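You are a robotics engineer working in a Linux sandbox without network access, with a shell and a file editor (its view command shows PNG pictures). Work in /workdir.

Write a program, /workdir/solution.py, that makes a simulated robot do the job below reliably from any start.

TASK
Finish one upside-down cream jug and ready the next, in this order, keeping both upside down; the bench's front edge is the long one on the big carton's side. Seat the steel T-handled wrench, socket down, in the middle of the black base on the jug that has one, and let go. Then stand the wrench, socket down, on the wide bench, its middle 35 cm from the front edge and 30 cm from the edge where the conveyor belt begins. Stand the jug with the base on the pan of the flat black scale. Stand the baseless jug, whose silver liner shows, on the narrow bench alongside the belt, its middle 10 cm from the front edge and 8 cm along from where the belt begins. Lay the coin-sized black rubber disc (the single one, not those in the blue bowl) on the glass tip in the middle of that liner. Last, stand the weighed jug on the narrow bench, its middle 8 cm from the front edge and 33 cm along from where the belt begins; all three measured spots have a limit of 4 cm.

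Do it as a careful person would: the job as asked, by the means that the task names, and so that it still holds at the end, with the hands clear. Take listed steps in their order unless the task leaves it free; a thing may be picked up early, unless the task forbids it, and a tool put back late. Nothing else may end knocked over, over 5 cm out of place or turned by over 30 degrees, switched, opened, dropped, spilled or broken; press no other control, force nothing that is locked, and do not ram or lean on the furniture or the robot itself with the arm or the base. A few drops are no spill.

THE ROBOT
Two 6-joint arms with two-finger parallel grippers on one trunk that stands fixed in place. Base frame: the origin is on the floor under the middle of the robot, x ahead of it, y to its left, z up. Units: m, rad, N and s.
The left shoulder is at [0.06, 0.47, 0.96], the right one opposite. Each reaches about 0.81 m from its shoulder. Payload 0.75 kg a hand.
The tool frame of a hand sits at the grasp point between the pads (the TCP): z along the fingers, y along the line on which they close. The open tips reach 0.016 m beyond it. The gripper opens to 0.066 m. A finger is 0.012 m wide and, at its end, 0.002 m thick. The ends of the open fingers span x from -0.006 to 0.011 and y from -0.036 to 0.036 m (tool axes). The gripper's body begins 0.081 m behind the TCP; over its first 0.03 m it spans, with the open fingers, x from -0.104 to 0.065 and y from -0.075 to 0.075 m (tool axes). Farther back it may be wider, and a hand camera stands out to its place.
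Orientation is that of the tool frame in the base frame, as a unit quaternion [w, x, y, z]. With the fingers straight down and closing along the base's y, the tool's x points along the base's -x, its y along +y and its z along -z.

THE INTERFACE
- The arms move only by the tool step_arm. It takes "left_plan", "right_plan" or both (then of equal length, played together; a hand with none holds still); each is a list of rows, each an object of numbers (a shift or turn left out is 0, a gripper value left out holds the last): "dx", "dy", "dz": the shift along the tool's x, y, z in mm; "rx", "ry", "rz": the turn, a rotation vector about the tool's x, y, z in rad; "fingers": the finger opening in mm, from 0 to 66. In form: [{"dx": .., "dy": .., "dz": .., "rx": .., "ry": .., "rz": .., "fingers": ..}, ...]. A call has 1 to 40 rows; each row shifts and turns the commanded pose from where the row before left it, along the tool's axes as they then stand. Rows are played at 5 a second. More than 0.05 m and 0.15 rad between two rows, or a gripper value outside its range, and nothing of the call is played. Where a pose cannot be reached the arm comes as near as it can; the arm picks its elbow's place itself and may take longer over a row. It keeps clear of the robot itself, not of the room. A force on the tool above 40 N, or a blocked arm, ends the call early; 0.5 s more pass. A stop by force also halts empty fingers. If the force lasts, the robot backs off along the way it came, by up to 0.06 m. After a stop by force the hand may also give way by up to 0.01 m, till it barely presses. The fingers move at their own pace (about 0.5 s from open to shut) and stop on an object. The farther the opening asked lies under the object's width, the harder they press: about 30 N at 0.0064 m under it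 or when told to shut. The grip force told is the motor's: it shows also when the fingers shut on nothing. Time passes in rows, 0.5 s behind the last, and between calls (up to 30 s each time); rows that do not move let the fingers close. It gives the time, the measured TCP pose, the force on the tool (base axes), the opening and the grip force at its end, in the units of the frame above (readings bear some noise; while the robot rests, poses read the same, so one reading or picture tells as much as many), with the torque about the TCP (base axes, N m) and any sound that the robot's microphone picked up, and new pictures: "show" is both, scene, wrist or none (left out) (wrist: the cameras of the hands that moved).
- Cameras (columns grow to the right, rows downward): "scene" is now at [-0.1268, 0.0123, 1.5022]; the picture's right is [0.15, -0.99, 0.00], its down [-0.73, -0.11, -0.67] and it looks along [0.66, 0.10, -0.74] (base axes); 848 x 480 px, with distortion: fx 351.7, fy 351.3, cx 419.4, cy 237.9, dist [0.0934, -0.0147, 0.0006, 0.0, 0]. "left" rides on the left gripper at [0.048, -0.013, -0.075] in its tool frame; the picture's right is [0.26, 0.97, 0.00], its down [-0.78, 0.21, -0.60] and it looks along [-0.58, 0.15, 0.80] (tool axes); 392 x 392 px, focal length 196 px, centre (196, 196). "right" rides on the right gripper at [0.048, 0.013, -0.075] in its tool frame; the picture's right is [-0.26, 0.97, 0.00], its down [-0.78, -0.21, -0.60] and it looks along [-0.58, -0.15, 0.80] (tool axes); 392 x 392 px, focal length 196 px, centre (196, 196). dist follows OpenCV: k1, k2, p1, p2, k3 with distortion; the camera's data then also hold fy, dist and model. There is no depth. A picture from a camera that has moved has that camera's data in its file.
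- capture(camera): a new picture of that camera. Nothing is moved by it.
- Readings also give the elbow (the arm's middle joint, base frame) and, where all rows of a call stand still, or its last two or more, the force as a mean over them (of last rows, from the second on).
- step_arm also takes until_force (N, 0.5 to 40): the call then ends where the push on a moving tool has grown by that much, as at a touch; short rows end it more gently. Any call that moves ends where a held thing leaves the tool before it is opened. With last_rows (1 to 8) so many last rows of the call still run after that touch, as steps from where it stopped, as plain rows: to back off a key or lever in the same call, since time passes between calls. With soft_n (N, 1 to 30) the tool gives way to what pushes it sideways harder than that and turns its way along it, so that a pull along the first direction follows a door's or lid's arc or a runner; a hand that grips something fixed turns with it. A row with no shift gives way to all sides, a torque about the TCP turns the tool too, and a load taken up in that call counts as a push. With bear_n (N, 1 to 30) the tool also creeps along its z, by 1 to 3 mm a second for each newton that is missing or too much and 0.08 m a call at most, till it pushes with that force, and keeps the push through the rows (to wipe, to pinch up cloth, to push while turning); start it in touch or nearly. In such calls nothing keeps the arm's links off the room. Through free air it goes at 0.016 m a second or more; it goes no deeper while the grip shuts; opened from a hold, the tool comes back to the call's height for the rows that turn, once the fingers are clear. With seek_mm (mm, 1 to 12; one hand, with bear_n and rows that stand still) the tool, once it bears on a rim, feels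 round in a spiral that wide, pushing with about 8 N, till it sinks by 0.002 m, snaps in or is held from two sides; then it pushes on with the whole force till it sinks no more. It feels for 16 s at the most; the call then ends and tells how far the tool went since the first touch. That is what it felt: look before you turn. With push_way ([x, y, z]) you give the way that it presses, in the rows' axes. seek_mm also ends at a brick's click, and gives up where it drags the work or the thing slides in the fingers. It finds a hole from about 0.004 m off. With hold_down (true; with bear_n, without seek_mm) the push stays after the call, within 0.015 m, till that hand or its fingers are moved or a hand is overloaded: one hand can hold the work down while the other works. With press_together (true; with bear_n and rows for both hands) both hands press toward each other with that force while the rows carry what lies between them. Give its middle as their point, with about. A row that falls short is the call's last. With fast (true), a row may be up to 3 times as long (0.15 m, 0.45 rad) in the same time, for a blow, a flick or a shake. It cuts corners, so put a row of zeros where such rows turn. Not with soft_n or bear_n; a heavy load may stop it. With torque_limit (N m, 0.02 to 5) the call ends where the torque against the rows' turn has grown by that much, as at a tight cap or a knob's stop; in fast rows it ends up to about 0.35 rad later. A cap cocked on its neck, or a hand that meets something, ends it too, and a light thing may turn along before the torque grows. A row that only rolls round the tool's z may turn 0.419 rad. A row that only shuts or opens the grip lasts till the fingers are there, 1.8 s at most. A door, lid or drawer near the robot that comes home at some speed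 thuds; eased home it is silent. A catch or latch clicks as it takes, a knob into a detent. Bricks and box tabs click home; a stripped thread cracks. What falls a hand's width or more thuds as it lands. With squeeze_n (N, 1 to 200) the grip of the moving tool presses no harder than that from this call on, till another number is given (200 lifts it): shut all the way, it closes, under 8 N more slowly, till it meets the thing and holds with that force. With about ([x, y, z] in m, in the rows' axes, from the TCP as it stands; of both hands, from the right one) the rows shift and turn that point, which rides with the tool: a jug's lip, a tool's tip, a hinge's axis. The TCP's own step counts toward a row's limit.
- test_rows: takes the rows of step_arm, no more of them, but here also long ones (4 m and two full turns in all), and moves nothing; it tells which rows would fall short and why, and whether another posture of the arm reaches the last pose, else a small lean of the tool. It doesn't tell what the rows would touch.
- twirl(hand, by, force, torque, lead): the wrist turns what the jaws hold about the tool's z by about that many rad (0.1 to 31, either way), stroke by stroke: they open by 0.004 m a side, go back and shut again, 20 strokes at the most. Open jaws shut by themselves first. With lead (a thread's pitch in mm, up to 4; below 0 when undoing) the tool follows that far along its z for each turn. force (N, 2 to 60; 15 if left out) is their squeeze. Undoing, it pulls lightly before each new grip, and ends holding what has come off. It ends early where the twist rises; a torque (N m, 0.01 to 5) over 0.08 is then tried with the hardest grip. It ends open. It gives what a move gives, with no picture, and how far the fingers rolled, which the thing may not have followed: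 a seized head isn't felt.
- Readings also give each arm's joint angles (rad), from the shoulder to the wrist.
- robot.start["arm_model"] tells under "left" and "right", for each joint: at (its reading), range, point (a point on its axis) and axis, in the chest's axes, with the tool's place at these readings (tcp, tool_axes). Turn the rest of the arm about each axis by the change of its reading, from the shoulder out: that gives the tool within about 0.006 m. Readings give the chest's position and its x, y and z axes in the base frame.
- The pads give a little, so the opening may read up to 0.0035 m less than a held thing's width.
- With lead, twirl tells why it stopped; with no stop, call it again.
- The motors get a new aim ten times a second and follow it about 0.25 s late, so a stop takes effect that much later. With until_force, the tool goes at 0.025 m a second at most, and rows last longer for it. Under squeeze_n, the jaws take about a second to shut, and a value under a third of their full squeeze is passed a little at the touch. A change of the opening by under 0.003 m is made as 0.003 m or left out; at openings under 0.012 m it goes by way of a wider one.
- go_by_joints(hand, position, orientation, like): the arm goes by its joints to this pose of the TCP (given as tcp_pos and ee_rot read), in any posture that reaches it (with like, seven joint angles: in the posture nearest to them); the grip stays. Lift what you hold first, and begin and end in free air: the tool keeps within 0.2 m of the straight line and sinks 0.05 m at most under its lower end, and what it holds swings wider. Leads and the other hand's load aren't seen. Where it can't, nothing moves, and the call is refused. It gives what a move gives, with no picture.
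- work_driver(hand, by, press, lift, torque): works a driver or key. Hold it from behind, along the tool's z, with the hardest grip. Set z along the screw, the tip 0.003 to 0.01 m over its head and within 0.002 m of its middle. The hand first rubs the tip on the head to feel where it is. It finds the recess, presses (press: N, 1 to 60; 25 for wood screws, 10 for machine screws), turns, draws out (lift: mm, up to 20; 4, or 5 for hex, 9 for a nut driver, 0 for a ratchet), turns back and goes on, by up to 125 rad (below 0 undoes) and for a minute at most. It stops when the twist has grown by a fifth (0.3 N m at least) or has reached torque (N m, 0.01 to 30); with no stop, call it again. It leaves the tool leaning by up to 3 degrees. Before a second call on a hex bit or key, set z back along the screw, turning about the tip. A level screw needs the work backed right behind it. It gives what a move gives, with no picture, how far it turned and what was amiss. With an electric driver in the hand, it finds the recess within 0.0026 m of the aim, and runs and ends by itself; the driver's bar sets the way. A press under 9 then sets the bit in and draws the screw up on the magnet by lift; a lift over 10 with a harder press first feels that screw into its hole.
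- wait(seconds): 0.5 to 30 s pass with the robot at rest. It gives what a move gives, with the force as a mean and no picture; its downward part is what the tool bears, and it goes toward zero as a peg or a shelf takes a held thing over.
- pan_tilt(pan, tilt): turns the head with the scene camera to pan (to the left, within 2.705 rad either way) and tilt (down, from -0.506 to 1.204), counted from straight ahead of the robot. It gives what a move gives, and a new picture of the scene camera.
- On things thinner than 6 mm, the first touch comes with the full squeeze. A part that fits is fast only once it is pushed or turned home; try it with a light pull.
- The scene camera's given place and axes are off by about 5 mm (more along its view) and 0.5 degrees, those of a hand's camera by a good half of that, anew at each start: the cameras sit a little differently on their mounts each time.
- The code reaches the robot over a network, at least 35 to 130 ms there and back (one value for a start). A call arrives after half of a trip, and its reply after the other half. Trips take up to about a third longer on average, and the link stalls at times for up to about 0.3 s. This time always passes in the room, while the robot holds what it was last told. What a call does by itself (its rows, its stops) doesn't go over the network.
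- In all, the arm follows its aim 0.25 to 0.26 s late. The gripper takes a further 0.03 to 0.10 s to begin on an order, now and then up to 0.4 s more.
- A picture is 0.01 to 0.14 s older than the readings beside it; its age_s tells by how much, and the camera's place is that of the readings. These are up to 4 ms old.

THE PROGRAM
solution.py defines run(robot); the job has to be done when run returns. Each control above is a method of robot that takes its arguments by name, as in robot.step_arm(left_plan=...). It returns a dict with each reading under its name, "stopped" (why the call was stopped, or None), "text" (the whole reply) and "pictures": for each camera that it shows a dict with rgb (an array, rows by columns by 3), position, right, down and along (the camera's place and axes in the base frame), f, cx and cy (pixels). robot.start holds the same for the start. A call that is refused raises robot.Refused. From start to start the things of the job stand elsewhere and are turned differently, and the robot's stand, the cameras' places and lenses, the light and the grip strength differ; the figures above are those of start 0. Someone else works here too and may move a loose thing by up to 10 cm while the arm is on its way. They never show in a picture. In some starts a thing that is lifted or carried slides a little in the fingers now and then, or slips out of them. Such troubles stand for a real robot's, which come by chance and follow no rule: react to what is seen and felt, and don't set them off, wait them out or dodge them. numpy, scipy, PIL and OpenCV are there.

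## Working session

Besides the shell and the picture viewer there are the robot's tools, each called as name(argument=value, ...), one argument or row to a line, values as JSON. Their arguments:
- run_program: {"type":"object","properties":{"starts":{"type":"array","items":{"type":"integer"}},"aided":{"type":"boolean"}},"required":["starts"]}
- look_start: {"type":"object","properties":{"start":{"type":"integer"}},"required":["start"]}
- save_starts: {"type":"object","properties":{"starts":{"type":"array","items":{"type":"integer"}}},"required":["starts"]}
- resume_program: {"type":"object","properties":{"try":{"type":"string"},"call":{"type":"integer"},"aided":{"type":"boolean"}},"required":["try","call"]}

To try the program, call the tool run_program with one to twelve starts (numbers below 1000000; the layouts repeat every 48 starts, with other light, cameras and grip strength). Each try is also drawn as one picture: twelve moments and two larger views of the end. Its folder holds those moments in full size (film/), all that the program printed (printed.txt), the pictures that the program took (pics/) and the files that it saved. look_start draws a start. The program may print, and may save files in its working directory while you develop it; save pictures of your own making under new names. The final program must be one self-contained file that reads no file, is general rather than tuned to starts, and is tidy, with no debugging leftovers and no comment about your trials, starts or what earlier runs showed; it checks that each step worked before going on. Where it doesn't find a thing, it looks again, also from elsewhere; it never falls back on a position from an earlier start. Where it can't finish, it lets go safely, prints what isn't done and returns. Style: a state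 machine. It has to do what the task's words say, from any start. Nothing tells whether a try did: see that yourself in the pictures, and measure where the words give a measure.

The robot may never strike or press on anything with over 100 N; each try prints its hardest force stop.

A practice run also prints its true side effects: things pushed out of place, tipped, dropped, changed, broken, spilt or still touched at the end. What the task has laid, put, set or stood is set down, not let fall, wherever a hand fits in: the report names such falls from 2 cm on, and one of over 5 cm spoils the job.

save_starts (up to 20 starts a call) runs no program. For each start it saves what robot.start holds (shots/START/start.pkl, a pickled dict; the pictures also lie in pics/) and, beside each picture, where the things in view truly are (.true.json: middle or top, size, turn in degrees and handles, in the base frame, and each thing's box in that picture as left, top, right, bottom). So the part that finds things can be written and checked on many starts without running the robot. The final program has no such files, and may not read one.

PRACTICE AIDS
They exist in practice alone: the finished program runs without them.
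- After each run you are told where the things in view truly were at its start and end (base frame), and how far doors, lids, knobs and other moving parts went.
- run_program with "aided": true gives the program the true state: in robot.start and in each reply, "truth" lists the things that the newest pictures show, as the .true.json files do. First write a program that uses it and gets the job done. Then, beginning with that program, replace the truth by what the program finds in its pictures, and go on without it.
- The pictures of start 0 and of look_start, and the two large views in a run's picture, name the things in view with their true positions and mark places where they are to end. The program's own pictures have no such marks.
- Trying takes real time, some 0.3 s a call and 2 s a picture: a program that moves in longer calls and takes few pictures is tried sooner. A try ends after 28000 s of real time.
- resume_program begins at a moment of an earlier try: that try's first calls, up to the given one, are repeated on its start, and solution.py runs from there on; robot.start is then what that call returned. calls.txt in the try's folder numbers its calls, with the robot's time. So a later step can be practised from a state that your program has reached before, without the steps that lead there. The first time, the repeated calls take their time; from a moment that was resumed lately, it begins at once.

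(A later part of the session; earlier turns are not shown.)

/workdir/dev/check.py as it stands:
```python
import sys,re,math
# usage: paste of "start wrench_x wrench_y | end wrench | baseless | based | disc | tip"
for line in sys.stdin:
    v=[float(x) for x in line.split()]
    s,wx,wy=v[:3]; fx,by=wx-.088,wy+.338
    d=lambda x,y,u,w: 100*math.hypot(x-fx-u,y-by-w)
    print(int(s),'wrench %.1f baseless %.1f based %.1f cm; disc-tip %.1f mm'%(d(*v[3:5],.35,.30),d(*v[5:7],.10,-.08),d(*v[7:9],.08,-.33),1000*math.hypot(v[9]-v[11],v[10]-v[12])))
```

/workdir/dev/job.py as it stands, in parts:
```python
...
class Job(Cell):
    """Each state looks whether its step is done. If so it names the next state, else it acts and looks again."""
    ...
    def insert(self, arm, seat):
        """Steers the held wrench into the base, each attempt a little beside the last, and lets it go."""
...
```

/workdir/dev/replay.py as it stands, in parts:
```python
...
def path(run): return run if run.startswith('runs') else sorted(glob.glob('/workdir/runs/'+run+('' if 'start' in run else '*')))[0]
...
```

```bash
cd /workdir && cp solution.py solution_run050.py && python3 dev/check.py <<'EOF'
30 .388 -.238 .644 .388 .396 .02 .382 -.224 .421 .018 .421 .019
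31 .388 -.238 .643 .403 .417 .016 .384 -.222 .391 .015 .392 .015
32 .388 -.238 .652 .401 .394 .015 .39 -.229 .416 .025 .416 .025
34 .388 -.288 .639 .339 .411 -.046 .38 -.274 .387 -.04 .387 -.04
35 .438 -.288 .692 .342 .468 -.039 .439 -.275 .444 -.035 .444 -.035
36 .388 -.288 .649 .365 .393 -.028 .386 -.267 .416 -.019 .416 -.019
37 .388 -.338 .668 .297 .401 -.087 .387 -.32 .423 -.077 .424 -.077
38 .338 -.238 .595 .406 .339 .014 .338 -.221 .364 .012 .364 .012
39 .438 -.288 .701 .357 .467 -.035 .439 -.275 .443 -.036 .443 -.036
EOF
cat /tmp/slips.py; ./py /tmp/slips.py 2>&1 | tail -60 | cut -c1-200; ls runs/050_start34 runs/050_start34/pics | head -40; grep -c . runs/050_start34/calls.txt
```

```text
30 wrench 1.3 baseless 0.4 based 0.6 cm; disc-tip 1.0 mm
31 wrench 0.8 baseless 1.7 based 0.9 cm; disc-tip 1.0 mm
32 wrench 0.2 baseless 0.8 based 1.0 cm; disc-tip 0.0 mm
34 wrench 1.6 baseless 1.9 based 0.6 cm; disc-tip 0.0 mm
35 wrench 1.1 baseless 2.0 based 1.0 cm; disc-tip 0.0 mm
36 wrench 1.5 baseless 0.7 based 1.4 cm; disc-tip 0.0 mm
37 wrench 1.8 baseless 0.7 based 1.2 cm; disc-tip 1.0 mm
38 wrench 0.8 baseless 1.3 based 1.2 cm; disc-tip 0.0 mm
39 wrench 0.7 baseless 1.8 based 1.0 cm; disc-tip 0.0 mm
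import sys,glob,os; sys.path.insert(0,'/workdir/dev')
import rec, numpy as np, pickle
for d in sorted(glob.glob('/workdir/runs/03[2-9]*')+glob.glob('/workdir/runs/0[4-9]*')):
    if not os.path.exists(d+'/out.txt') or 'left the tool' not in open(d+'/out.txt').read(): continue
    f=open(d+'/log.pkl','rb'); n=-1; prev=None; tg=0
    while True:
        try: nm,k,r=pickle.load(f)
        except EOFError: break
        if nm=='note': continue
        n+=1
        for h in ('left','right'):
            if h+'_plan' in k and k[h+'_plan'][0].get('fingers')==0: tg=r['clock']; pg=r[h+'_tcp_pos']
        if r.get('stopped') and 'left the tool' in r['stopped']:
            h='left' if 'left_plan' in k else 'right'
            print(d[-12:],n,r['stopped'][:18],len(k[h+'_plan']),'t since grip %.1f'%(r['clock']-tg),'from',prev[h+'_tcp_pos'],'to',r[h+'_tcp_pos'],'w',prev[h+'_gripper_width'],r[h+'_gripper_width'],r[h+'_grip_force'])
            if len(sys.argv)>1: print('   ',[l for l in r['text'].split('\n') if 'sound' in l or 'thud' in l])
        prev=r
/036_start14 140 stopped in row 6 ( 6 t since grip 0.0 from [0.5329, -0.1608, 1.0076] to [0.5344, -0.1612, 1.01] w 0.0434 0.0 26.1
/036_start19 270 stopped in row 14  15 t since grip 14.5 from [0.4064, -0.1138, 1.1124] to [0.4363, -0.0305, 1.01] w 0.0227 0.0 9.0
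/037_start19 58 stopped in row 12  34 t since grip 10.3 from [0.5425, -0.1448, 1.0228] to [0.5357, -0.1518, 1.0247] w 0.023 0.0 26.2
/038_start21 191 stopped in row 12  32 t since grip 6.7 from [0.3941, -0.2071, 0.7711] to [0.3808, -0.221, 0.9081] w 0.0231 0.0 9.9
/039_start50 210 stopped in row 32  33 t since grip 10.3 from [0.4263, -0.206, 0.7654] to [0.3831, -0.1164, 1.1113] w 0.0228 0.0009 0.0
/039_start54 113 stopped in row 7 ( 8 t since grip 2.5 from [0.3381, -0.1386, 0.9813] to [0.3387, -0.1395, 1.0259] w 0.0237 0.0 25.9
/039_start61 107 stopped in row 13  26 t since grip 9.6 from [0.6252, 0.2773, 0.8083] to [0.6221, 0.2939, 0.8659] w 0.0076 0.0 17.4
/039_start62 23 stopped in row 8 ( 40 t since grip 7.6 from [0.3941, -0.2898, 0.811] to [0.3892, -0.2917, 0.8908] w 0.0069 0.0 25.6
/039_start62 225 stopped in row 6 ( 34 t since grip 9.1 from [0.5561, -0.2333, 1.0208] to [0.552, -0.2375, 1.0295] w 0.0239 0.0 26.0
/039_start66 113 stopped in row 7 ( 7 t since grip 2.8 from [0.3413, -0.1793, 0.9806] to [0.3396, -0.1798, 1.0276] w 0.0235 0.0 25.7
/039_start67 217 stopped in row 6 ( 29 t since grip 5.5 from [0.4307, -0.2095, 0.7679] to [0.4226, -0.214, 0.8519] w 0.0231 0.0 21.9
/040_start50 67 stopped in row 22  22 t since grip 15.0 from [0.4633, -0.1039, 1.0578] to [0.7461, 0.3152, 1.0166] w 0.0105 0.0 25.4
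/040_start51 204 stopped in row 5 ( 5 t since grip 18.0 from [0.4444, -0.0374, 1.0024] to [0.4453, -0.0415, 0.9816] w 0.0235 0.0046 0.0
/040_start51 246 stopped in row 30  40 t since grip 13.4 from [0.6054, -0.2295, 1.0178] to [0.5202, -0.2879, 1.0335] w 0.0236 0.0 25.9
/040_start55 21 stopped in row 6 ( 6 t since grip 2.2 from [0.3905, -0.3368, 0.7826] to [0.3923, -0.3352, 0.8168] w 0.007 0.0 20.2
/040_start56 210 stopped in row 6 ( 6 t since grip 7.8 from [0.5062, -0.1958, 1.0255] to [0.5071, -0.1951, 1.0228] w 0.0229 0.0 18.7
/040_start56 226 stopped in row 5 ( 5 t since grip 2.1 from [0.518, -0.2577, 1.0053] to [0.5178, -0.2592, 1.0369] w 0.0229 0.0 19.7
/040_start61 222 stopped in row 5 ( 6 t since grip 7.0 from [0.4545, -0.1877, 1.018] to [0.4521, -0.1907, 1.0388] w 0.0234 0.0 17.1
/041_start50 77 stopped in row 22  22 t since grip 18.5 from [0.7759, 0.3182, 1.0603] to [0.7819, 0.3476, 1.0298] w 0.0072 0.0 25.1
/041_start57 273 stopped in row 5 ( 5 t since grip 2.2 from [0.5161, -0.1494, 1.0077] to [0.5146, -0.1494, 1.0408] w 0.0231 0.0 18.4
/041_start61 125 stopped in row 1 ( 1 t since grip 15.3 from [0.447, -0.1872, 1.0208] to [0.4463, -0.1878, 1.0297] w 0.0234 0.0 16.3
/042_start51 21 stopped in row 6 ( 6 t since grip 2.2 from [0.4413, -0.2897, 0.7843] to [0.4431, -0.2893, 0.8205] w 0.0072 0.0 25.4
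/042_start51 237 stopped in row 5 ( 5 t since grip 1.9 from [0.5959, -0.2288, 0.9982] to [0.5955, -0.2295, 1.032] w 0.0238 0.0 25.8
/042_start56 164 stopped in row 33  33 t since grip 10.7 from [0.378, -0.2611, 0.768] to [0.3843, -0.1502, 1.1292] w 0.0235 0.0061 0.0
/042_start61 114 stopped in row 15  17 t since grip 10.3 from [0.2945, -0.1359, 1.0238] to [0.44, -0.1873, 1.0293] w 0.0234 0.0 17.5
/049_start56 100 stopped in row 6 ( 8 t since grip 2.2 from [0.3388, -0.1402, 0.9845] to [0.3382, -0.1395, 1.0255] w 0.0235 0.0 17.2
runs/050_start34:
calls.txt
film
film.png
pics
printed.txt
solution.py

runs/050_start34/pics:
000_left.json
000_left.png
000_right.json
000_right.png
000_scene.json
000_scene.png
002_left.json
002_left.png
004_left.json
004_left.png
008_right.json
008_right.png
011_right.json
011_right.png
013_scene.json
013_scene.png
016_right.json
016_right.png
018_right.json
018_right.png
027_right.json
027_right.png
030_right.json
030_right.png
033_right.json
033_right.png
035_right.json
035_right.png
052_right.json
052_right.png
064_right.json
431
```

View /workdir/runs/050_start34/film.png

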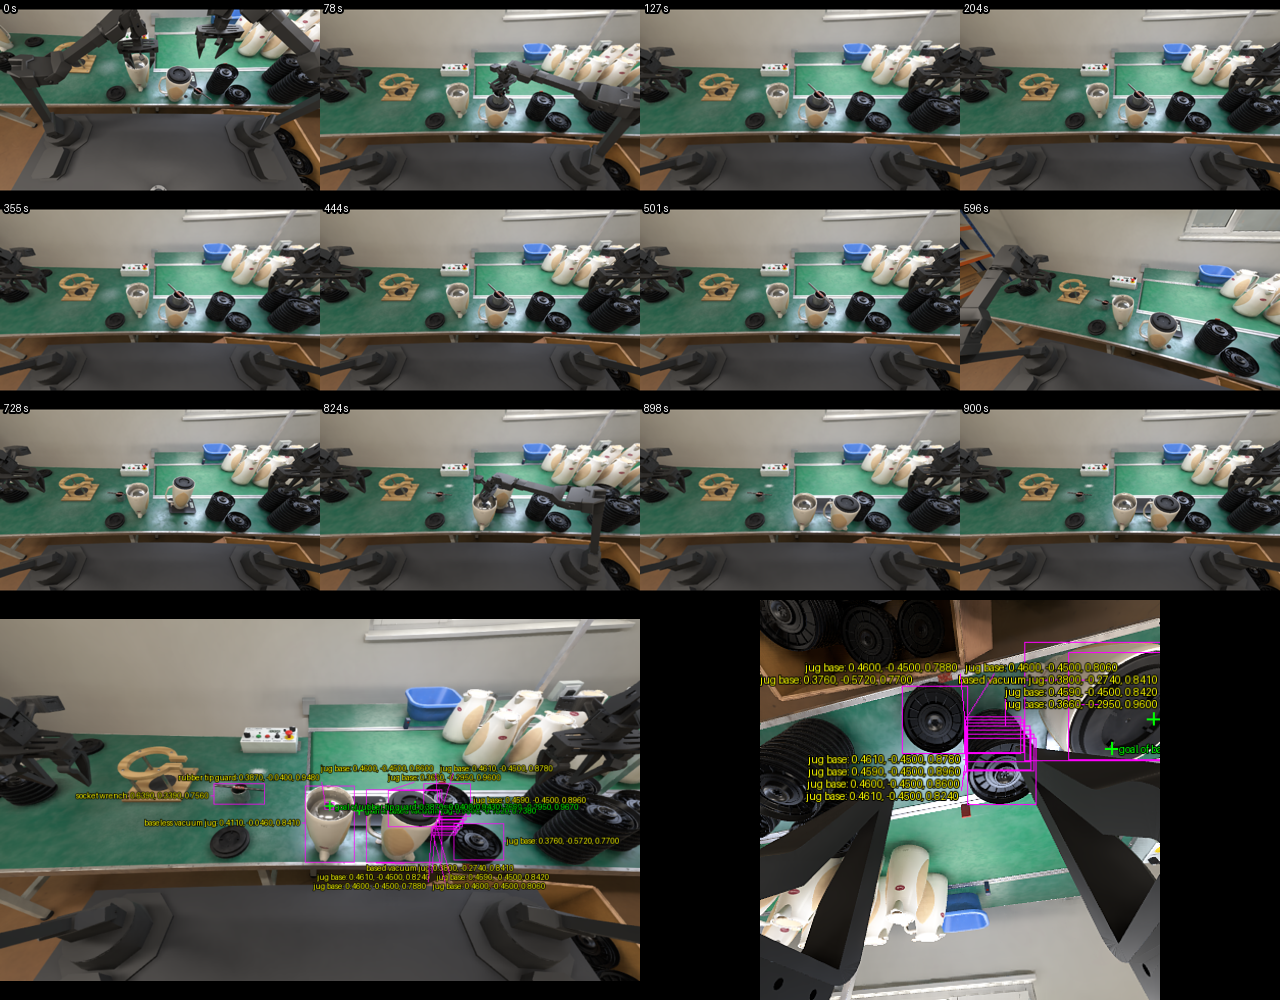

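```bash
cd /workdir && ls runs/050_start34/pics/*.png | xargs -n1 basename | tr '\n' ' '; cat runs/050_start34/pics/011_right.json; ./py - <<'EOF'
import cv2,glob,numpy as np
fs=[f for f in sorted(glob.glob('/workdir/runs/050_start34/pics/*_left.png'))][:20]
T=[]
for f in fs:
    t=cv2.imread(f); cv2.putText(t,f[-12:-4],(4,20),0,.7,(0,255,255),2); T.append(t)
T+=[T[0]*0]*(-len(T)%5)
cv2.imwrite('/workdir/view/a.png',np.vstack([np.hstack(T[i:i+5]) for i in range(0,len(T),5)]))
EOF
```

```text
000_left.png 000_right.png 000_scene.png 002_left.png 004_left.png 008_right.png 011_right.png 013_scene.png 016_right.png 018_right.png 027_right.png 030_right.png 033_right.png 035_right.png 052_right.png 064_right.png 074_right.png 077_scene.png 082_left.png 087_left.png 090_scene.png 092_right.png 095_scene.png 100_left.png 105_left.png 109_scene.png 111_right.png 114_scene.png 118_left.png 123_left.png 126_scene.png 128_right.png 130_scene.png 134_left.png 139_left.png 143_scene.png 145_right.png 147_scene.png 151_left.png 156_left.png 158_scene.png 160_right.png 162_scene.png 166_left.png 168_left.png 173_scene.png 175_right.png 177_scene.png 181_left.png 185_left.png 188_scene.png 190_right.png 192_scene.png 196_left.png 200_left.png 204_scene.png 206_right.png 208_scene.png 212_left.png 216_left.png 219_scene.png 221_right.png 223_scene.png 227_left.png 231_left.png 235_scene.png 237_right.png 239_scene.png 241_left.png 243_scene.png 245_right.png 247_scene.png 251_left.png 253_left.png 261_left.png 265_left.png 267_left.png 286_scene.png 287_scene.png 288_scene.png 289_scene.png 291_right.png 293_right.png 295_right.png 305_right.png 308_right.png 310_right.png 326_scene.png 328_right.png 330_right.png 338_right.png 341_right.png 343_right.png 359_scene.png 360_scene.png 362_left.png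 364_left.png 371_left.png 374_left.png 376_left.png 390_scene.png 391_scene.png 393_right.png 395_right.png 397_right.png 402_right.png 405_right.png 407_right.png 409_right.png 412_right.png 422_right.png 438_right.png 440_scene.png 442_right.png 444_right.png 452_right.png 455_right.png 457_right.png 471_scene.png 472_scene.png {"position": [0.3186, -0.3191, 1.2202], "right": [-0.2403, 0.9696, 0.0476], "down": [0.6637, 0.1283, 0.737], "along": [0.7084, 0.2087, -0.6742], "f": 195.6, "cx": 196.0, "cy": 196.0, "age_s": 0.117}
```

View /workdir/view/a.png

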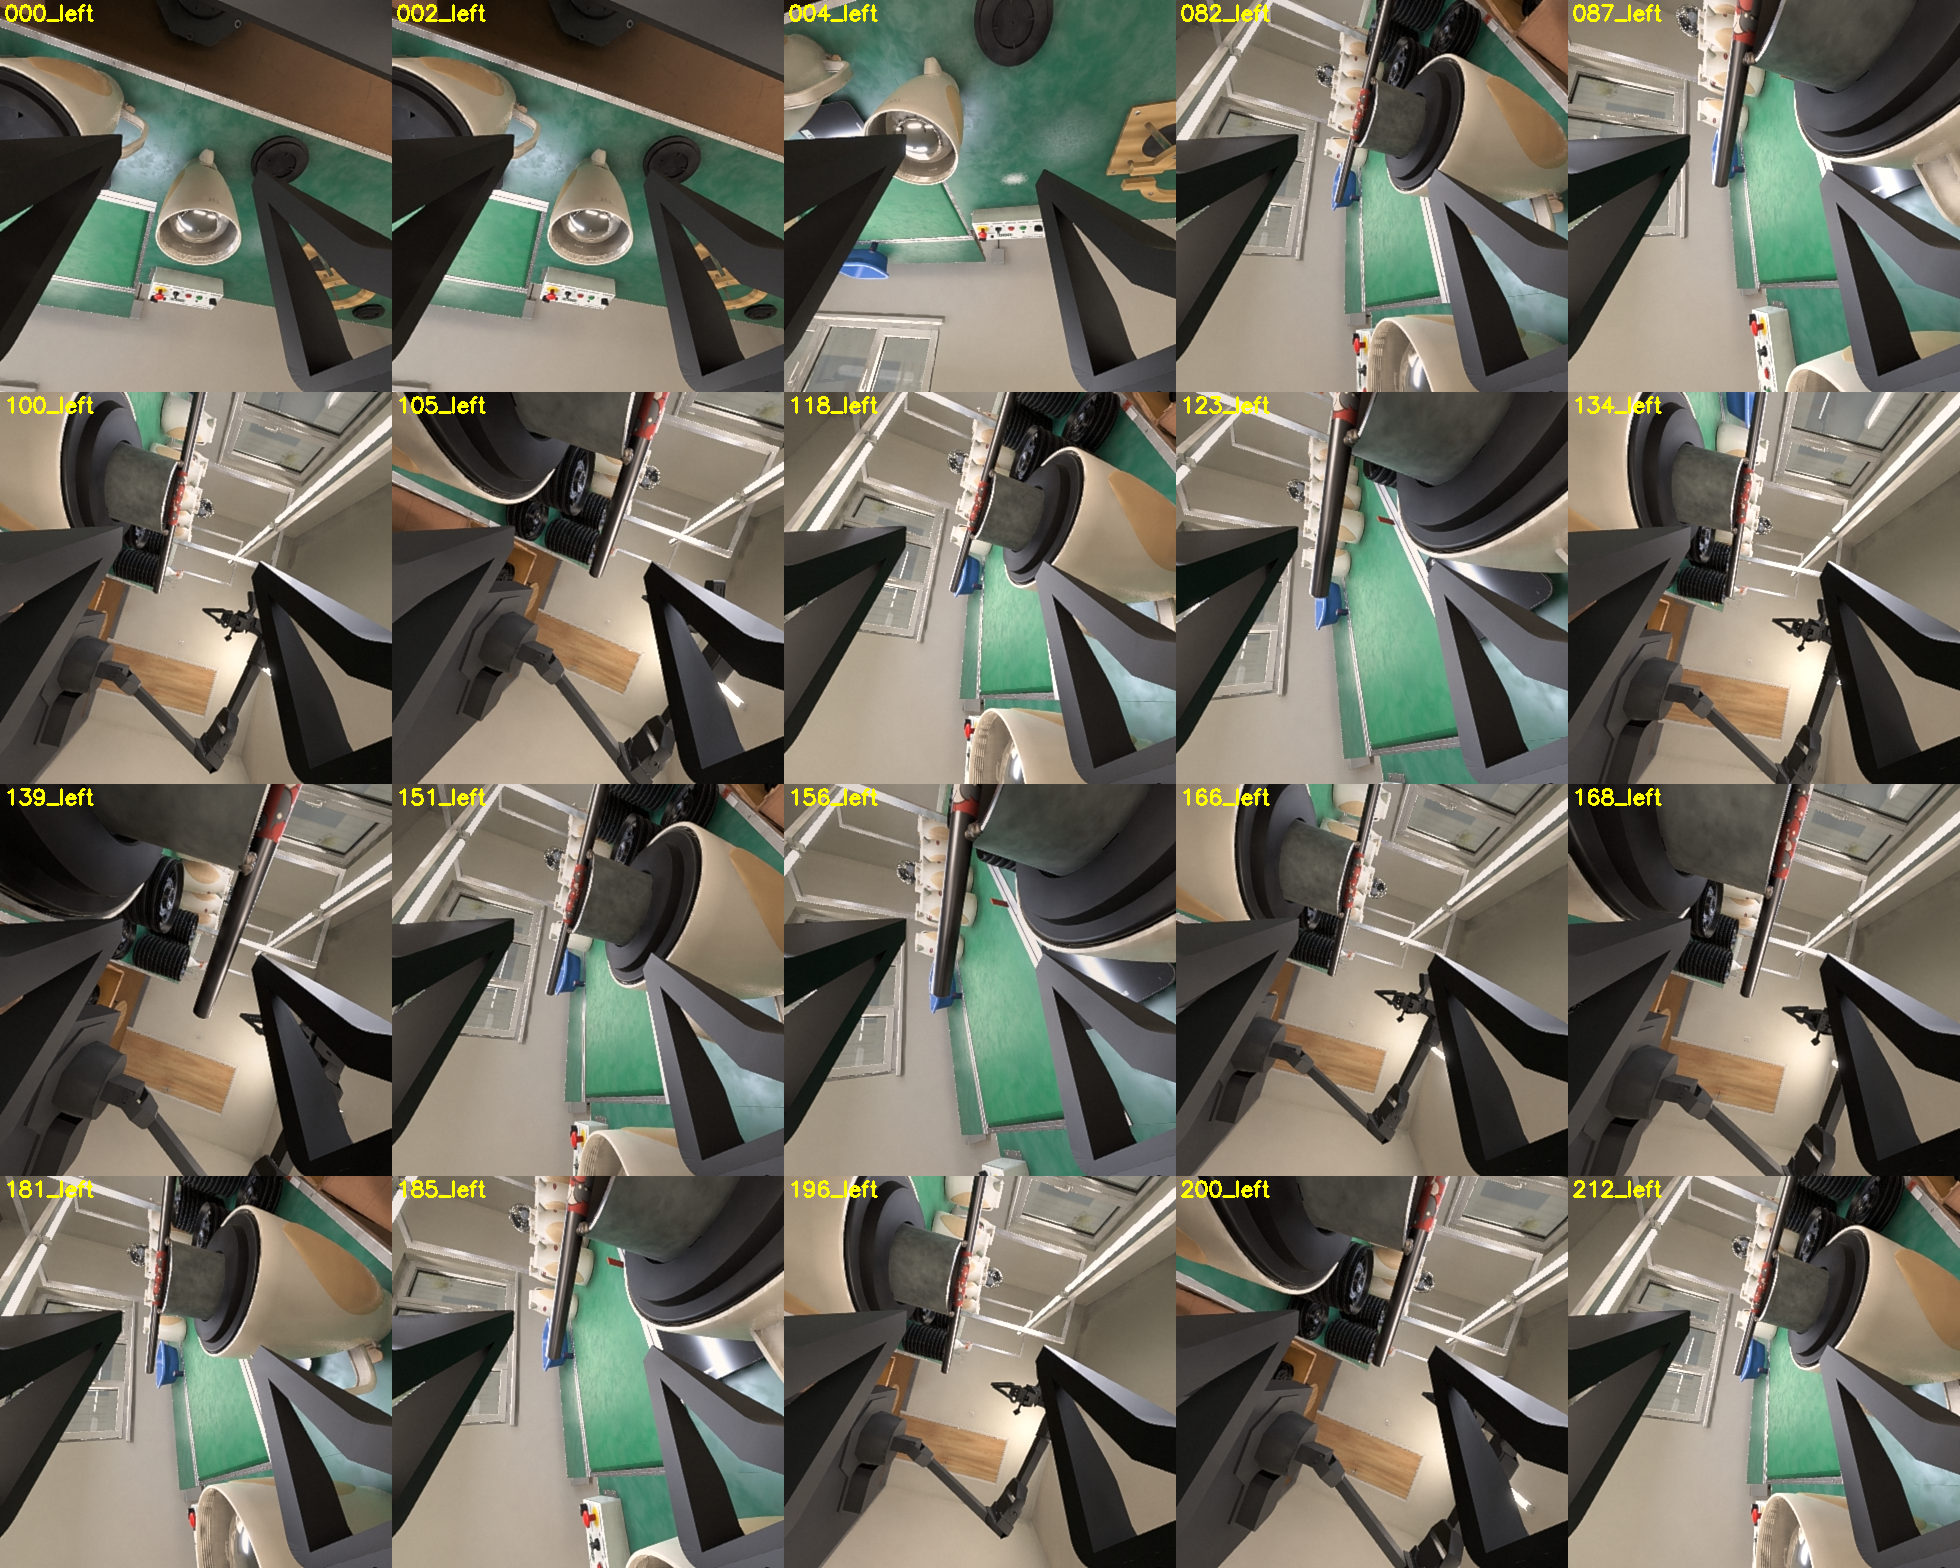

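```bash
cd /workdir && cat dev/stub.py; cat dev/rec.py | head -120; sed -n '/^class Wrench(/,/^class Disc/p' src/p1*.py; sed -n '/^class Shape/,/^class BaselessJug/p' src/p1*.py
```

```text
import sys, os, time, traceback
sys.path.insert(0,'/workdir/dev')
import importlib, job, rec, draw
import numpy as np, cv2
from job import *
def instrument(R):
    np.set_printoptions(linewidth=200,suppress=True,precision=1)
    os.makedirs('ov',exist_ok=True)
    NAMES={'BasedJug':'based vacuum jug','BaselessJug':'baseless vacuum jug','WrenchedJug':'based vacuum jug','Wrench':'socket wrench','Disc':'rubber tip guard'}
    depth=[0]; cnt=[0]; STATE=[""]
    def log(tag,view,shape,seen,near):
        n=type(shape).__name__; hand=view.rgb.shape[1]<500
        print(f'  #{R.n} {tag} {"H" if hand else "S"} {n}', 'NONE near' if not seen else f'{seen.share:.2f}/{seen.count}',(seen.pose if seen else near).p*1000,'' if not seen else f'yaw {np.degrees(seen.pose.yaw()):.1f} tilt {np.degrees(seen.pose.tilt()[:2])} d {(seen.pose.put(shape.top*UP)-near.put(shape.top*UP))*1000}')
        if hand and n!='Fingers':
            R.note('see',n=R.n,how=tag,shape=n,cam=tuple(view.pose),free=np.packbits(view.free),near=tuple(near),seen=seen and (tuple(seen.pose),seen.share,seen.count),state=STATE[0])
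        if n!='Bench' or not seen:
            cnt[0]+=1; cv2.imwrite(f'ov/{R.n:03d}_{cnt[0]:03d}_{n}.jpg',draw.overlay(view,[(shape,seen.pose if seen else near)],2))
    f0,fit0=job.find,job.fit
    def find(view,shape,near,*a,**k):
        depth[0]+=1; s=f0(view,shape,near,*a,**k); depth[0]-=1; log('find',view,shape,s,near); return s
    def fit(view,shape,pose,*a,**k):
        s=fit0(view,shape,pose,*a,**k)
        if not depth[0] and len(k.get('reaches',()))!=8: log('fit',view,shape,s,pose)
        return s
    fh0=job.find_held
    def find_held(view,shape,tool,last):
        depth[0]+=1; s=fh0(view,shape,tool,last); depth[0]-=1; log('held',view,shape,s,last); return s
    fr0=job.find_resting
    def find_resting(view,shape,seat):
        depth[0]+=1; s=fr0(view,shape,seat); depth[0]-=1; log('rest',view,shape,s,seat); return s
    job.find,job.fit,job.find_held,job.find_resting=find,fit,find_held,find_resting
    def axis(t): return upright(t['centre'],np.radians(t['yaw'])).put(np.array([-.025,0,-.121]))
    def true_miss(name,under):
        try:
            a=rec.thing(R.truth,NAMES[type(SHAPES[name]).__name__]); b=rec.thing(R.truth,NAMES[type(SHAPES[under]).__name__])
            d=np.array(a['centre'])-axis(b); d[2]=a['centre'][2]-a['size'][2]/2-b['foot_top_z'][0]-SHAPES[under].SEAT
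            return f"true {d*1000} t{a['tilt']} dyaw {wrap(a['yaw']-b['yaw']-45,90)}"
        except Exception as e: return 'true ?'

    def truth(only=None):
        out=[]
        for t in R.truth or []:
            if t['name'] in (NAMES.values() if only is None else [NAMES[type(SHAPES[only]).__name__]]) and 'centre' in t and t['centre'][0]<.8: out.append(f"{t['name'][:8]} {np.array(t['centre'])*1000} y{t['yaw']:.0f} t{t['tilt']} z{t['foot_top_z'][0]}")
        return '; '.join(out)
    def trace(cls,name,show=None):
        f=getattr(cls,name)
        def g(self,*a,**k):
            t=time.process_time(); n=R.n
            if show is None: STATE[0]=name; print(f'#{R.n} {name} t={R.last.get("clock")}',truth() if name in Job.STEPS else '')
            r=f(self,*a,**k)
            if show: print(f'  #{n}-{R.n} {name}',show(self,a,r),f'cpu {time.process_time()-t:.1f}')
            return r
        setattr(cls,name,g)
    for s in list(Job.STEPS)+['let_go']: trace(Job,s)
    def choice(s,a,r):
        if not r: return None
        arm,h,g=r; T=s.things[a[0]]@h.tool
        return f'{arm.hand} z {T.R[:,2].round(2).tolist()} p {T.p*1000} q {np.degrees(arm.solve(T))} dyaw {np.degrees(wrap(g.yaw()-s.things[a[0]].yaw())):.0f} q {np.degrees(arm.solve(g@h.tool))}'
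    trace(Cell,'choose',choice)
    trace(Job,'compare',lambda s,a,r:f'est {r[0].R@r[1].p*1000} {np.degrees(turn_of(r[1].R))} '+true_miss(a[0].load.name,JUG_OF[a[0].load.name]))
    trace(Job,'is_seated',lambda s,a,r:f'{r} '+true_miss(a[0],JUG_OF[a[0]]))
    trace(Arm,'inch',lambda s,a,r:f'{a[0]*1000} lead {(s.friction(s.joints())[0]-s.lag())*1000}')
    trace(Cell,'straddle_disc',lambda s,a,r:f'{(r@a[1].tool).local(a[0].tool().p)*1000}')
    ff0=job.find_fingers
    def find_fingers(p,*a):
        depth[0]+=1; s=ff0(p,*a); depth[0]-=1; print(f'  #{R.n} fingers {len(p)} {s.share:.2f} {s.pose.p*1000}'); return s
    job.find_fingers=find_fingers
    call0=Arm.call
    def call(s,n,**k):
        try: return call0(s,n,**k)
        except Trouble as t: print(f'  #{R.n} STOP stretch {s.stretch(s.joints()):.3f}',str(t)[:150]); raise
    Arm.call=call
    trace(Cell,'take',lambda s,a,r:f'w {a[0].width()*1000:.1f} off {a[0].offset*1000} skew {np.degrees(turn_of(a[0].skew))} held-nominal {(a[2].tool@a[0].load.pose).put(a[2].tool.p)*1000-a[2].tool.p*1000}')
    trace(Cell,'check_load',lambda s,a,r:f'w {a[0].width()*1000:.1f} '+truth(a[0].load.name))
    trace(Arm,'touch_down',lambda s,a,r:f'{r} lag {(s.read_pose().p-s.aim.p)*1000} F {s.read("wrist_force")}')
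    trace(Arm,'by_joints',lambda s,a,r:f'{np.degrees(a[0])} {np.degrees(s.joints())} t {R.last["clock"]}')
    trace(Cell,'calibrate',lambda s,a,r:a[0].mount.p*1000)
def run(robot):
    sys.stdout=open('out.txt','w',buffering=1)
    import shutil; shutil.copy('/workdir/dev/job.py','job.py')
    R=rec.Rec(robot); instrument(R)
    try: job.run(R)
    except Exception: traceback.print_exc(file=sys.stdout)
    print('calls',R.n,'clock',R.last.get('clock'))
    sys.stdout=sys.__stdout__
    print(''.join(l for l in open('out.txt') if l[0] not in ' #')[-700:])
import pickle, cv2, numpy as np, time, copy
def pack(r):
    r=dict(r); r.pop('text',None) if len(r.get('text',''))>3000 else None
    P={}
    for k,c in r.get('pictures',{}).items():
        c=dict(c); c['rgb']=cv2.imencode('.png',c['rgb'],[cv2.IMWRITE_PNG_COMPRESSION,1])[1]; P[k]=c
    r['pictures']=P
    return r
def unpack(r):
    for c in r.get('pictures',{}).values():
        if c['rgb'].ndim<3: c['rgb']=cv2.imdecode(c['rgb'],cv2.IMREAD_COLOR)
    return r
class Rec:
    def __init__(s,robot):
        s.robot=robot; s.start=robot.start; s.Refused=robot.Refused; s.f=open('log.pkl','wb'); s.n=0
        s.last=robot.start; s.truth=robot.start.get('truth')
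        pickle.dump(('start',{},pack(robot.start)),s.f)
    def __getattr__(s,name):
        def call(**kw):
            try: r=getattr(s.robot,name)(**kw)
            except s.Refused as e:
                s.note('refused',n=s.n,name=name,kw=kw,why=str(e)); print(f'  #{s.n} REFUSED {name} {e}'); raise
            s.n+=1; s.last=r
            if 'truth' in r: s.truth=r['truth']
            pickle.dump((name,kw,pack(r)),s.f); s.f.flush()
            return r
        return call
    def note(s,tag,**kw):
        pickle.dump(('note',dict(tag=tag,**kw),{}),s.f); s.f.flush()
def load(path,notes=False):
    import os
    if os.path.isdir(path): path+='/log.pkl'
    out=[]
    with open(path,'rb') as f:
        while True:
            try: n,k,r=pickle.load(f)
            except EOFError: break
            if n=='note' and not notes: continue
            out.append((n,k,unpack(r)))
    return out
def thing(truth,name,near=None):
    T=[t for t in truth if t['name']==name]
    if near is not None: T.sort(key=lambda t:np.linalg.norm(np.array(t.get('centre',t.get('top')))[:len(near)]-near))
    return T[0] if T else None
def restore(J,m):
    S=pickle.load(open('/workdir/dev/state.pkl','rb'))
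    def back(x): return getattr(m,x[0])(*[back(v) for v in x[1]]) if isinstance(x,tuple) and isinstance(x[0],str) else x
    for h,d in S['arms'].items():
        for n,v in d.items(): setattr(J.arms[h],n,back(v))
    J.things={n:back(p) for n,p in S['things'].items()}; J.bench=back(S['bench'])
class Wrench(Shape):
    """Socket down, with its rod along x."""

    top = 0.06
    symmetry = np.pi
    held_share, swings = 0.5, np.linspace(-0.9, 0.9, 23)
    leanings = [0.07, 0.16, 0.27]    # beside its seat
    OUTER, INNER, RIM_HEIGHT = 0.035, 0.0323, 0.0604
    ROD_HEIGHT, ROD_HALF, ROD_RADIUS, TAPE_RADIUS = 0.0663, 0.11, 0.0048, 0.0061

    def round_outline(self, eye):
        count, z = self.dense(40, eye), np.linspace(0.006, 0.05, self.dense(8, eye))
        return np.vstack([circle(self.OUTER + self.flare(eye), self.RIM_HEIGHT, count, BRIGHT),
                          circle(self.INNER - self.flare(eye), self.RIM_HEIGHT, count, DARK),
                          flanks(z, np.full(len(z), self.OUTER), eye, ANY), circle(self.OUTER, 0.0, count, ANY)])

    def rod(self, count):
        return np.linspace(-1, 1, count)[:, None] * (self.ROD_HALF - 0.004) * AHEAD + self.ROD_HEIGHT * UP

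    def turning_outline(self, eye):
        rod = self.rod(self.dense(36, eye))
        radius = np.where(np.abs(rod[:, :1]) < 0.024, self.TAPE_RADIUS, self.ROD_RADIUS)
        return tube(rod, radius, radius, eye, ANY)

    def hulls(self, eye):
        rod = self.rod(23)[:, None] + np.roll(circle(self.ROD_RADIUS, 0.0, 8, ANY)[:, :3], 1, 1)
        return [self.round_outline(eye)[:, :3], rod.reshape(-1, 3)]

    def gap(self, points):
        on_rod = np.clip(points[..., :1], -self.ROD_HALF, self.ROD_HALF) * AHEAD + self.ROD_HEIGHT * UP
        return np.minimum(cylinder_gap(points, self.OUTER, 0.0, self.top), length(points - on_rod) - self.ROD_RADIUS)

    def skin(self):
        return np.vstack([self.rod(11)] + [circle(self.OUTER, z, 12, ANY)[:, :3] for z in (0.0, self.top)])


class WrenchedJug(BasedJug):
    """With the wrench on it, at a pose in the jug's frame."""

    def __init__(self, pose):
        self.wrench, self.pose = Wrench(), pose

    def on_top(self, rows):
        points, tangents, outward, contrast = np.hsplit(rows, 4)
        return rows_of(self.pose.put(points), tangents @ self.pose.R.T, outward @ self.pose.R.T, contrast)

    def round_outline(self, eye):
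        return np.vstack([super().round_outline(eye), self.on_top(self.wrench.round_outline(self.pose.local(eye)))])

    def turning_outline(self, eye):
        return np.vstack([super().turning_outline(eye), self.on_top(self.wrench.turning_outline(self.pose.local(eye)))])

    def gap(self, points):
        return np.minimum(super().gap(points), self.wrench.gap(self.pose.local(points)))

    def has_colour(self, view, pose):
        return True


class Disc(Shape):
class Shape:
    """A thing in its own frame: the origin is under its axis, on what it stands on."""

    top = 0.0                  # height of the part that is seen best
    symmetry = 2 * np.pi       # the turn after which it looks the same
    middle = np.zeros(3)       # the point that is put on a measured spot
    least_share = 0.45         # of its outline in view that must lie on edges of the picture
    least_count = 35           # of such points
    held_share = 0.58          # the same share, when it is seen in the fingers
    swings = np.linspace(-0.3, 0.3, 11)    # by which it may turn between the pads
    slide = 0.015              # by which it may shift there

    def flare(self, eye):
        """By how much a thin bright rim seems wider on each side."""
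        return 0.002 * min(length(eye - self.top * UP), 0.4)

    def dense(self, count, eye):
        """The number of points on a line: more of them from close by, where only a part is in view."""
        return int(count * np.clip(0.3 / length(eye - self.top * UP), 1, 2.5))

    def round_outline(self, eye):
        return NO_OUTLINE

    def turning_outline(self, eye):
        return NO_OUTLINE

    def hulls(self, eye):
        """Sets of points whose hulls together cover it."""
        return [self.round_outline(eye)[:, :3], self.turning_outline(eye)[:, :3]]

    def gap(self, points):
        """Distance to the surface, below zero inside."""
        return np.ones(points.shape[:-1])

    def room(self, points):
        """The same, for keeping clear of it."""
        return self.gap(points)

    def has_colour(self, view, pose):
        return True

    def gripped(self, width, across):
        """Its shape between fingers that close along across."""
        return self

    def in_seat(self):
        """Its shape as it looks on its jug."""
        return self

    def leans(self):
        """Poses in its seat's frame, upright or leaning, near which it may lie if it has just missed its seat."""
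        return [Pose(np.zeros(3), turn(lean * heading(toward)))
                for lean, toward in [(0.0, 0.0), *grid(self.leanings, np.arange(12) * np.pi / 6)]]

    def strays(self):
        """The same if it has come down farther off."""
        return [pose.shifted(by) for pose in self.leans() for by in grid(*[[-0.014, 0.014]] * 2, [0.004])]

    def rested(self, pose, eye):
        """A pose in its seat's frame, slid along the line of sight onto what it lies on."""
        return pose

    def outline(self, eye, round_part=True, turning_part=True):
        """The rows that the thing does not hide itself."""
        rows = np.vstack([self.round_outline(eye) if round_part else NO_OUTLINE,
                          self.turning_outline(eye) if turning_part else NO_OUTLINE])
        steps = np.minimum(length(eye - rows[:, :3]), 0.25)[:, None] * np.linspace(0.1, 1, 36) ** 2
        sight = rows[:, None, :3] + unit(eye - rows[:, :3])[:, None] * steps[..., None]
        return rows[self.gap(sight).min(1, initial=1) > -0.0006]


class Jug(Shape):
    """Upside down, with its handle toward x and its spout opposite."""

    top = 0.242
    middle = 0.0125 * AHEAD    # halfway between the axis and the middle with the handle counted in
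    RIM, BORE = 0.0762, 0.074
    HEIGHTS = np.array([0.02, 0.06, 0.11, 0.16, 0.20, 0.242])
    RADII = np.array([0.0485, 0.0603, 0.0713, 0.0756, 0.0773, 0.0777])
    HANDLE = np.array([[0.086, 0, 0.197], [0.100, 0, 0.190], [0.111, 0, 0.170], [0.118, 0, 0.140], [0.122, 0, 0.110],
                       [0.120, 0, 0.080], [0.113, 0, 0.051], [0.104, 0, 0.037], [0.082, 0, 0.035]])
    HANDLE_SIZE = np.array([0.0114, 0.0057])
    SPOUT = np.array([[-0.050, 0, 0.028], [-0.060, 0, 0.015]])
    SPOUT_SIZE = 0.017

    def radius(self, z):
        return np.interp(z, self.HEIGHTS, self.RADII)

    def round_outline(self, eye):
        z = np.linspace(0.03, 0.232, 22)
        wall = np.interp(length(eye[:2]), [0.07, 0.12], [0.0, 0.0013])    # from the side, the wall shows past the rim
        rim = circle(self.RIM + wall + self.flare(eye), self.top, self.dense(60, eye), LIT_CREAM)
        return np.vstack([flanks(z, self.radius(z), eye, CREAM), rim[rim[:, 6:9] @ eye < self.RIM]])

    def handle(self, eye):
        path = np.vstack([np.linspace(a, b, 3, endpoint=False) for a, b in zip(self.HANDLE, self.HANDLE[1:])])
        return tube(path, *self.HANDLE_SIZE, eye, CREAM)

    def spout(self, eye):
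        end = egg(self.SPOUT[1], self.SPOUT_SIZE, eye, 20, CREAM)
        return np.vstack([tube(np.linspace(*self.SPOUT, 5), self.SPOUT_SIZE, self.SPOUT_SIZE, eye, CREAM),
                          end[end[:, 6:9] @ unit(self.SPOUT[1] - self.SPOUT[0]) > 0.15]])

    def turning_outline(self, eye):
        """Handle and spout, less what runs along the body's outline; before the body they are cream on cream."""
        rows = np.vstack([self.handle(eye), self.spout(eye)])
        sight = rows[:, None, :3] + unit(eye - rows[:, :3])[:, None] * np.linspace(-0.2, 0.25, 46)[:, None]
        passes = Jug.gap(self, sight).min(1)
        rows[passes < 0, 9:] = ANY
        return rows[np.abs(passes) > 0.006]

    def hulls(self, eye):
        return [part(eye)[:, :3] for part in (self.round_outline, self.handle, self.spout)]

    def gap(self, points):
        return cylinder_gap(points, self.radius(points[..., 2]) - 0.0005, 0.0, self.top)

    def room(self, points):
        return np.minimum(self.gap(points), length(points[..., None, :] - self.HANDLE).min(-1) - 0.015)

    def skin(self):
        rings = [circle(radius, z, 20, ANY)[:, :3] for radius, z in zip(self.RADII, self.HEIGHTS)]
        return np.vstack(rings + [self.HANDLE + 0.008 * AHEAD])

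    def darkness(self, view, pose):
        """How much darker the top's middle is than the body."""
        eye = pose.local(view.pose.p)
        body = circle(0.0755, self.top, 40, ANY)[:, :3]
        if length(eye[:2]) > 0.2:
            body = 0.077 * heading(bearing(eye) + np.linspace(-0.8, 0.8, 15)) + 0.2 * UP
        return view.colour(pose.put(body))[0] - view.colour(pose.put(circle(0.052, self.top, 40, ANY)[:, :3]))[0]


class BasedJug(Jug):
    SEAT, LIP = 0.244, 0.0095  # the height of the floor in the base's middle, and of the ring over it
    RING, RECESS, CROWN = 0.061, 0.0371, 0.2532
    LUG_HALF, LUG_TOP = 0.0019, 0.2522

    def round_outline(self, eye):
        return np.vstack([super().round_outline(eye), circle(self.RECESS, self.CROWN, self.dense(32, eye), ANY),
                          circle(self.BORE - self.flare(eye), self.top, self.dense(70, eye), DARK)])

    def turning_outline(self, eye):
        lugs = [segment(0.029 * out + side, 0.0352 * out + side, side - self.LUG_TOP * UP, 5, BRIGHT)
                for out in heading(np.arange(4) * np.pi / 2)
                for side in np.outer([1, -1], self.LUG_HALF * np.cross(UP, out)) + self.LUG_TOP * UP]
        return np.vstack([super().turning_outline(eye), *lugs[:8 * (length(eye - self.top * UP) < 0.3)]])

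    def gap(self, points):
        return np.minimum(super().gap(points), cylinder_gap(points, self.RING, 0.2, self.CROWN - 0.001))

    def has_colour(self, view, pose):
        return self.darkness(view, pose) > 0.4


class BaselessJug(Jug):
```

```bash
cd /workdir && cat > dev/exp_early.py <<'EOF'
import sys; sys.path.insert(0,'/workdir/dev')
import job, stub
def run(robot):
    job.MOST_TRIES=4; job.Job.weigh_jug=lambda s:'done'; job.Job.give_up=lambda s:None
    stub.run(robot)
EOF
cp dev/exp_early.py solution.py
```

```text
(no output)
```

run_program(
  starts=[34],
  aided=true,
)

```text
start 34: the program ran to its end; ended at 206 s after 97 calls; force stops 0; side effects: none; picture: runs/051_start34/film.png
truly, at the start (base frame, m): socket wrench middle [0.388, -0.288, 0.756], turned -136.0 degrees; jug base middle [0.378, -0.122, 0.96], turned 78.0 degrees; based vacuum jug middle [0.383, -0.098, 0.841], turned 78.0 degrees; baseless vacuum jug middle [0.522, 0.144, 0.841], turned -3.0 degrees; rubber tip guard middle [0.38, -0.21, 0.724], turned -90.0 degrees; glass tip of the liner top [0.497, 0.145, 0.943], turned -123.0 degrees; jug base middle [0.459, -0.45, 0.896], turned -52.0 degrees; jug base middle [0.461, -0.45, 0.878], turned 80.0 degrees; jug base middle [0.46, -0.45, 0.86], turned -171.0 degrees; jug base middle [0.459, -0.45, 0.842], turned 35.0 degrees
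truly, at the end (base frame, m): socket wrench middle [0.378, -0.121, 1.0], turned -148.0 degrees; jug base middle [0.378, -0.122, 0.96], turned 78.0 degrees; end bench top [0.73, 0.8, 0.72], turned -90.0 degrees; based vacuum jug middle [0.383, -0.098, 0.841], turned 78.0 degrees; kitchen scale pan top [0.55, -0.182, 0.738], turned 0.0 degrees; baseless vacuum jug middle [0.522, 0.144, 0.841], turned -3.0 degrees; rubber tip guard middle [0.38, -0.21, 0.724], turned -90.0 degrees; glass tip of the liner top [0.497, 0.145, 0.943], turned -123.0 degrees; jug base middle [0.459, -0.45, 0.896], turned -52.0 degrees; jug base middle [0.461, -0.45, 0.878], turned 80.0 degrees; jug base middle [0.46, -0.45, 0.86], turned -171.0 degrees; jug lid middle [0.379, -0.119, 0.729], turned to 0.0 degrees (shut 0.0, open 70.0); jug base middle [0.459, -0.45, 0.842], turned 35.0 degrees; jug base middle [0.461, -0.45, 0.824], turned 156.0 degrees; jug base middle [0.46, -0.45, 0.806], turned 62.0 degrees; jug base middle [0.376, -0.572, 0.77], turned 108.0 degrees
truly, parts that move: jug lid turns from 0 (shut) to 70 (open) degrees: 0 at the start, 0 to 0 on the way, 0 at the end; kitchen scale tare button slides from 0 (shut) to 2 (open) mm: -0 at the start, -0 to -0 on the way, -0 at the end
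Trouble while standing the wrench on the wide bench: the based is not where it was.
Trouble while standing the wrench on the wide bench: the based is not where it was.
Trouble while standing the wrench on the wide bench: the based is not where it was.
Trouble while standing the wrench on the wide bench: the based is not where it was.
Not done: standing the wrench on the wide bench; standing the jug with the base on the scale; standing the baseless jug on the narrow bench; laying the disc on the glass tip; standing the weighed jug on the narrow bench; making sure that all still stands.
calls 93 clock 204.0
```

```bash
cd /workdir && cp solution_run050.py solution.py; grep -v ' S \|by_joints' runs/051_start34/out.txt | cut -c1-190 | awk '/fingers|calibrate/ || /is_seated/{print} /stand_wrench/{f=1} f{print}' | head -70
```

```text
  #4 fingers 1 0.98 [ 2.3 -3.4 -4.7]
  #4 fingers 2 0.98 [ 2.3 -3.5 -4.7]
  #1-4 calibrate [ 45.8  -9.7 -70.1] cpu 0.1
  #9 fingers 1 0.96 [-2.  -4.8  1.9]
  #9 fingers 2 0.97 [-2.  -4.8  1.8]
  #6-9 calibrate [ 50.2  17.5 -75. ] cpu 0.1
  #10-10 is_seated False true [  10.2 -165.5 -244. ] t0 dyaw 11.0 cpu 0.0
  #45-46 is_seated True true [0.2 1.5 0. ] t0 dyaw -1.0 cpu 0.9
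#46 stand_wrench t=83.2 socket w [ 378. -121. 1000.] y-148 t0 z0.964; based va [383. -98. 841.] y78 t0 z0.72; baseless [522. 144. 841.] y-3 t0 z0.72; rubber t [ 380. -210.  724.] y-90 t0 z0.
  #48-48 choose left z [0.38, -0.9, -0.22] p [ 431.7  -99.5 1028.5] q [ 52.7  32.3  79.2 -60.3 -16.5 147.8] dyaw 60 q [  6.   52.6 100.1  -1.7 -50.1  92.7] cpu 0.1
  #52 find H WrenchedJug 0.68/206 [398.2 -97.7 705.3] yaw 78.3 tilt [ 3.1 -0.6] d [ 14.   11.2 -15.1]
  #56 find H WrenchedJug NONE near [ 394.5 -115.8  711.4] 
Trouble while standing the wrench on the wide bench: the based is not where it was.
#56 let_go t=105.8 
  #56 REFUSED step_arm 66.10000000000001 is not a number from 0 to 66
  #56 STOP stretch 0.455 step_arm was refused: 66.10000000000001 is not a number from 0 to 66
#56 stand_wrench t=105.8 socket w [ 378. -121. 1000.] y-148 t0 z0.964; based va [383. -98. 841.] y78 t0 z0.72; baseless [522. 144. 841.] y-3 t0 z0.72; rubber t [ 380. -210.  724.] y-90 t0 z0
  #60 find H BasedJug 0.89/108 [ 372.9 -127.2  720.8] yaw 76.7 tilt [-0.7  0.9] d [-1.3 -2.9 -0.6]
  #60 rest H Wrench 0.87/262 [ 376.9 -122.9  963.9] yaw 30.8 tilt [-1.1  1.6] d [ 0.   1.1 -1. ]
  #62-62 choose left z [0.62, -0.75, -0.22] p [ 339.8 -155.4 1029.4] q [  71.8   34.4   77.    64.2  -23.  -149.9] dyaw 15 q [  7.4  53.8 100.3 -33.3 -57.5 -79.4] cpu 0.1
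  #66 find H WrenchedJug 0.56/132 [357.7 -84.3 701.7] yaw 68.6 tilt [7.8 4.1] d [-19.6  -1.5 -12.6]
  #70 find H WrenchedJug NONE near [ 382.1 -131.3  720.5] 
Trouble while standing the wrench on the wide bench: the based is not where it was.
#70 let_go t=142.6 
  #70 REFUSED step_arm 66.10000000000001 is not a number from 0 to 66
  #70 STOP stretch 0.466 step_arm was refused: 66.10000000000001 is not a number from 0 to 66
#70 stand_wrench t=142.6 socket w [ 378. -121. 1000.] y-148 t0 z0.964; based va [383. -98. 841.] y78 t0 z0.72; baseless [522. 144. 841.] y-3 t0 z0.72; rubber t [ 380. -210.  724.] y-90 t0 z0
  #75 find H BasedJug 0.92/97 [ 369.6 -135.3  717.3] yaw 68.1 tilt [-1.7  1.3] d [-3.1 -4.8 -3.8]
  #75 rest H Wrench 0.83/263 [ 375.5 -126.9  961.4] yaw 31.3 tilt [-2.8  2.1] d [-0.7  0.  -0.4]
  #77-77 choose left z [0.51, -0.84, -0.19] p [ 426.6  -92.8 1025.2] q [ 56.5  31.7  86.5  -3.5 -23.3  94.4] dyaw 60 q [ 10.9  55.4 100.6  15.2 -60.   82.1] cpu 0.1
  #81 find H WrenchedJug NONE near [ 382.1 -131.7  720.5] 
Trouble while standing the wrench on the wide bench: the based is not where it was.
#81 let_go t=174.8 
  #81 REFUSED step_arm 66.10000000000001 is not a number from 0 to 66
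  #81 STOP stretch 0.347 step_arm was refused: 66.10000000000001 is not a number from 0 to 66
#81 stand_wrench t=174.8 socket w [ 378. -121. 1000.] y-148 t0 z0.964; based va [383. -98. 841.] y78 t0 z0.72; baseless [522. 144. 841.] y-3 t0 z0.72; rubber t [ 380. -210.  724.] y-90 t0 z0
  #87 find H BasedJug 0.85/94 [ 402.1 -124.1  723.1] yaw 70.5 tilt [-0.3 -3.4] d [9.1 0.8 5. ]
  #87 rest H Wrench 0.88/251 [ 387.7 -122.1  966.6] yaw 29.9 tilt [-1.  -2.7] d [4.9 1.2 1.3]
  #89-89 choose left z [0.47, -0.86, -0.19] p [ 433.6  -94.  1031.9] q [ 54.5  32.1  84.4 -17.6 -22.7 101.9] dyaw 60 q [  9.   55.5 100.3   8.7 -59.3  84.7] cpu 0.1
  #93 find H WrenchedJug NONE near [ 382.2 -131.5  720.5] 
Trouble while standing the wrench on the wide bench: the based is not where it was.
#93 let_go t=204.0 
  #93 REFUSED step_arm 66.10000000000001 is not a number from 0 to 66
  #93 STOP stretch 0.349 step_arm was refused: 66.10000000000001 is not a number from 0 to 66
Not done: standing the wrench on the wide bench; standing the jug with the base on the scale; standing the baseless jug on the narrow bench; laying the disc on the glass tip; standing the we
calls 93 clock 204.0
```

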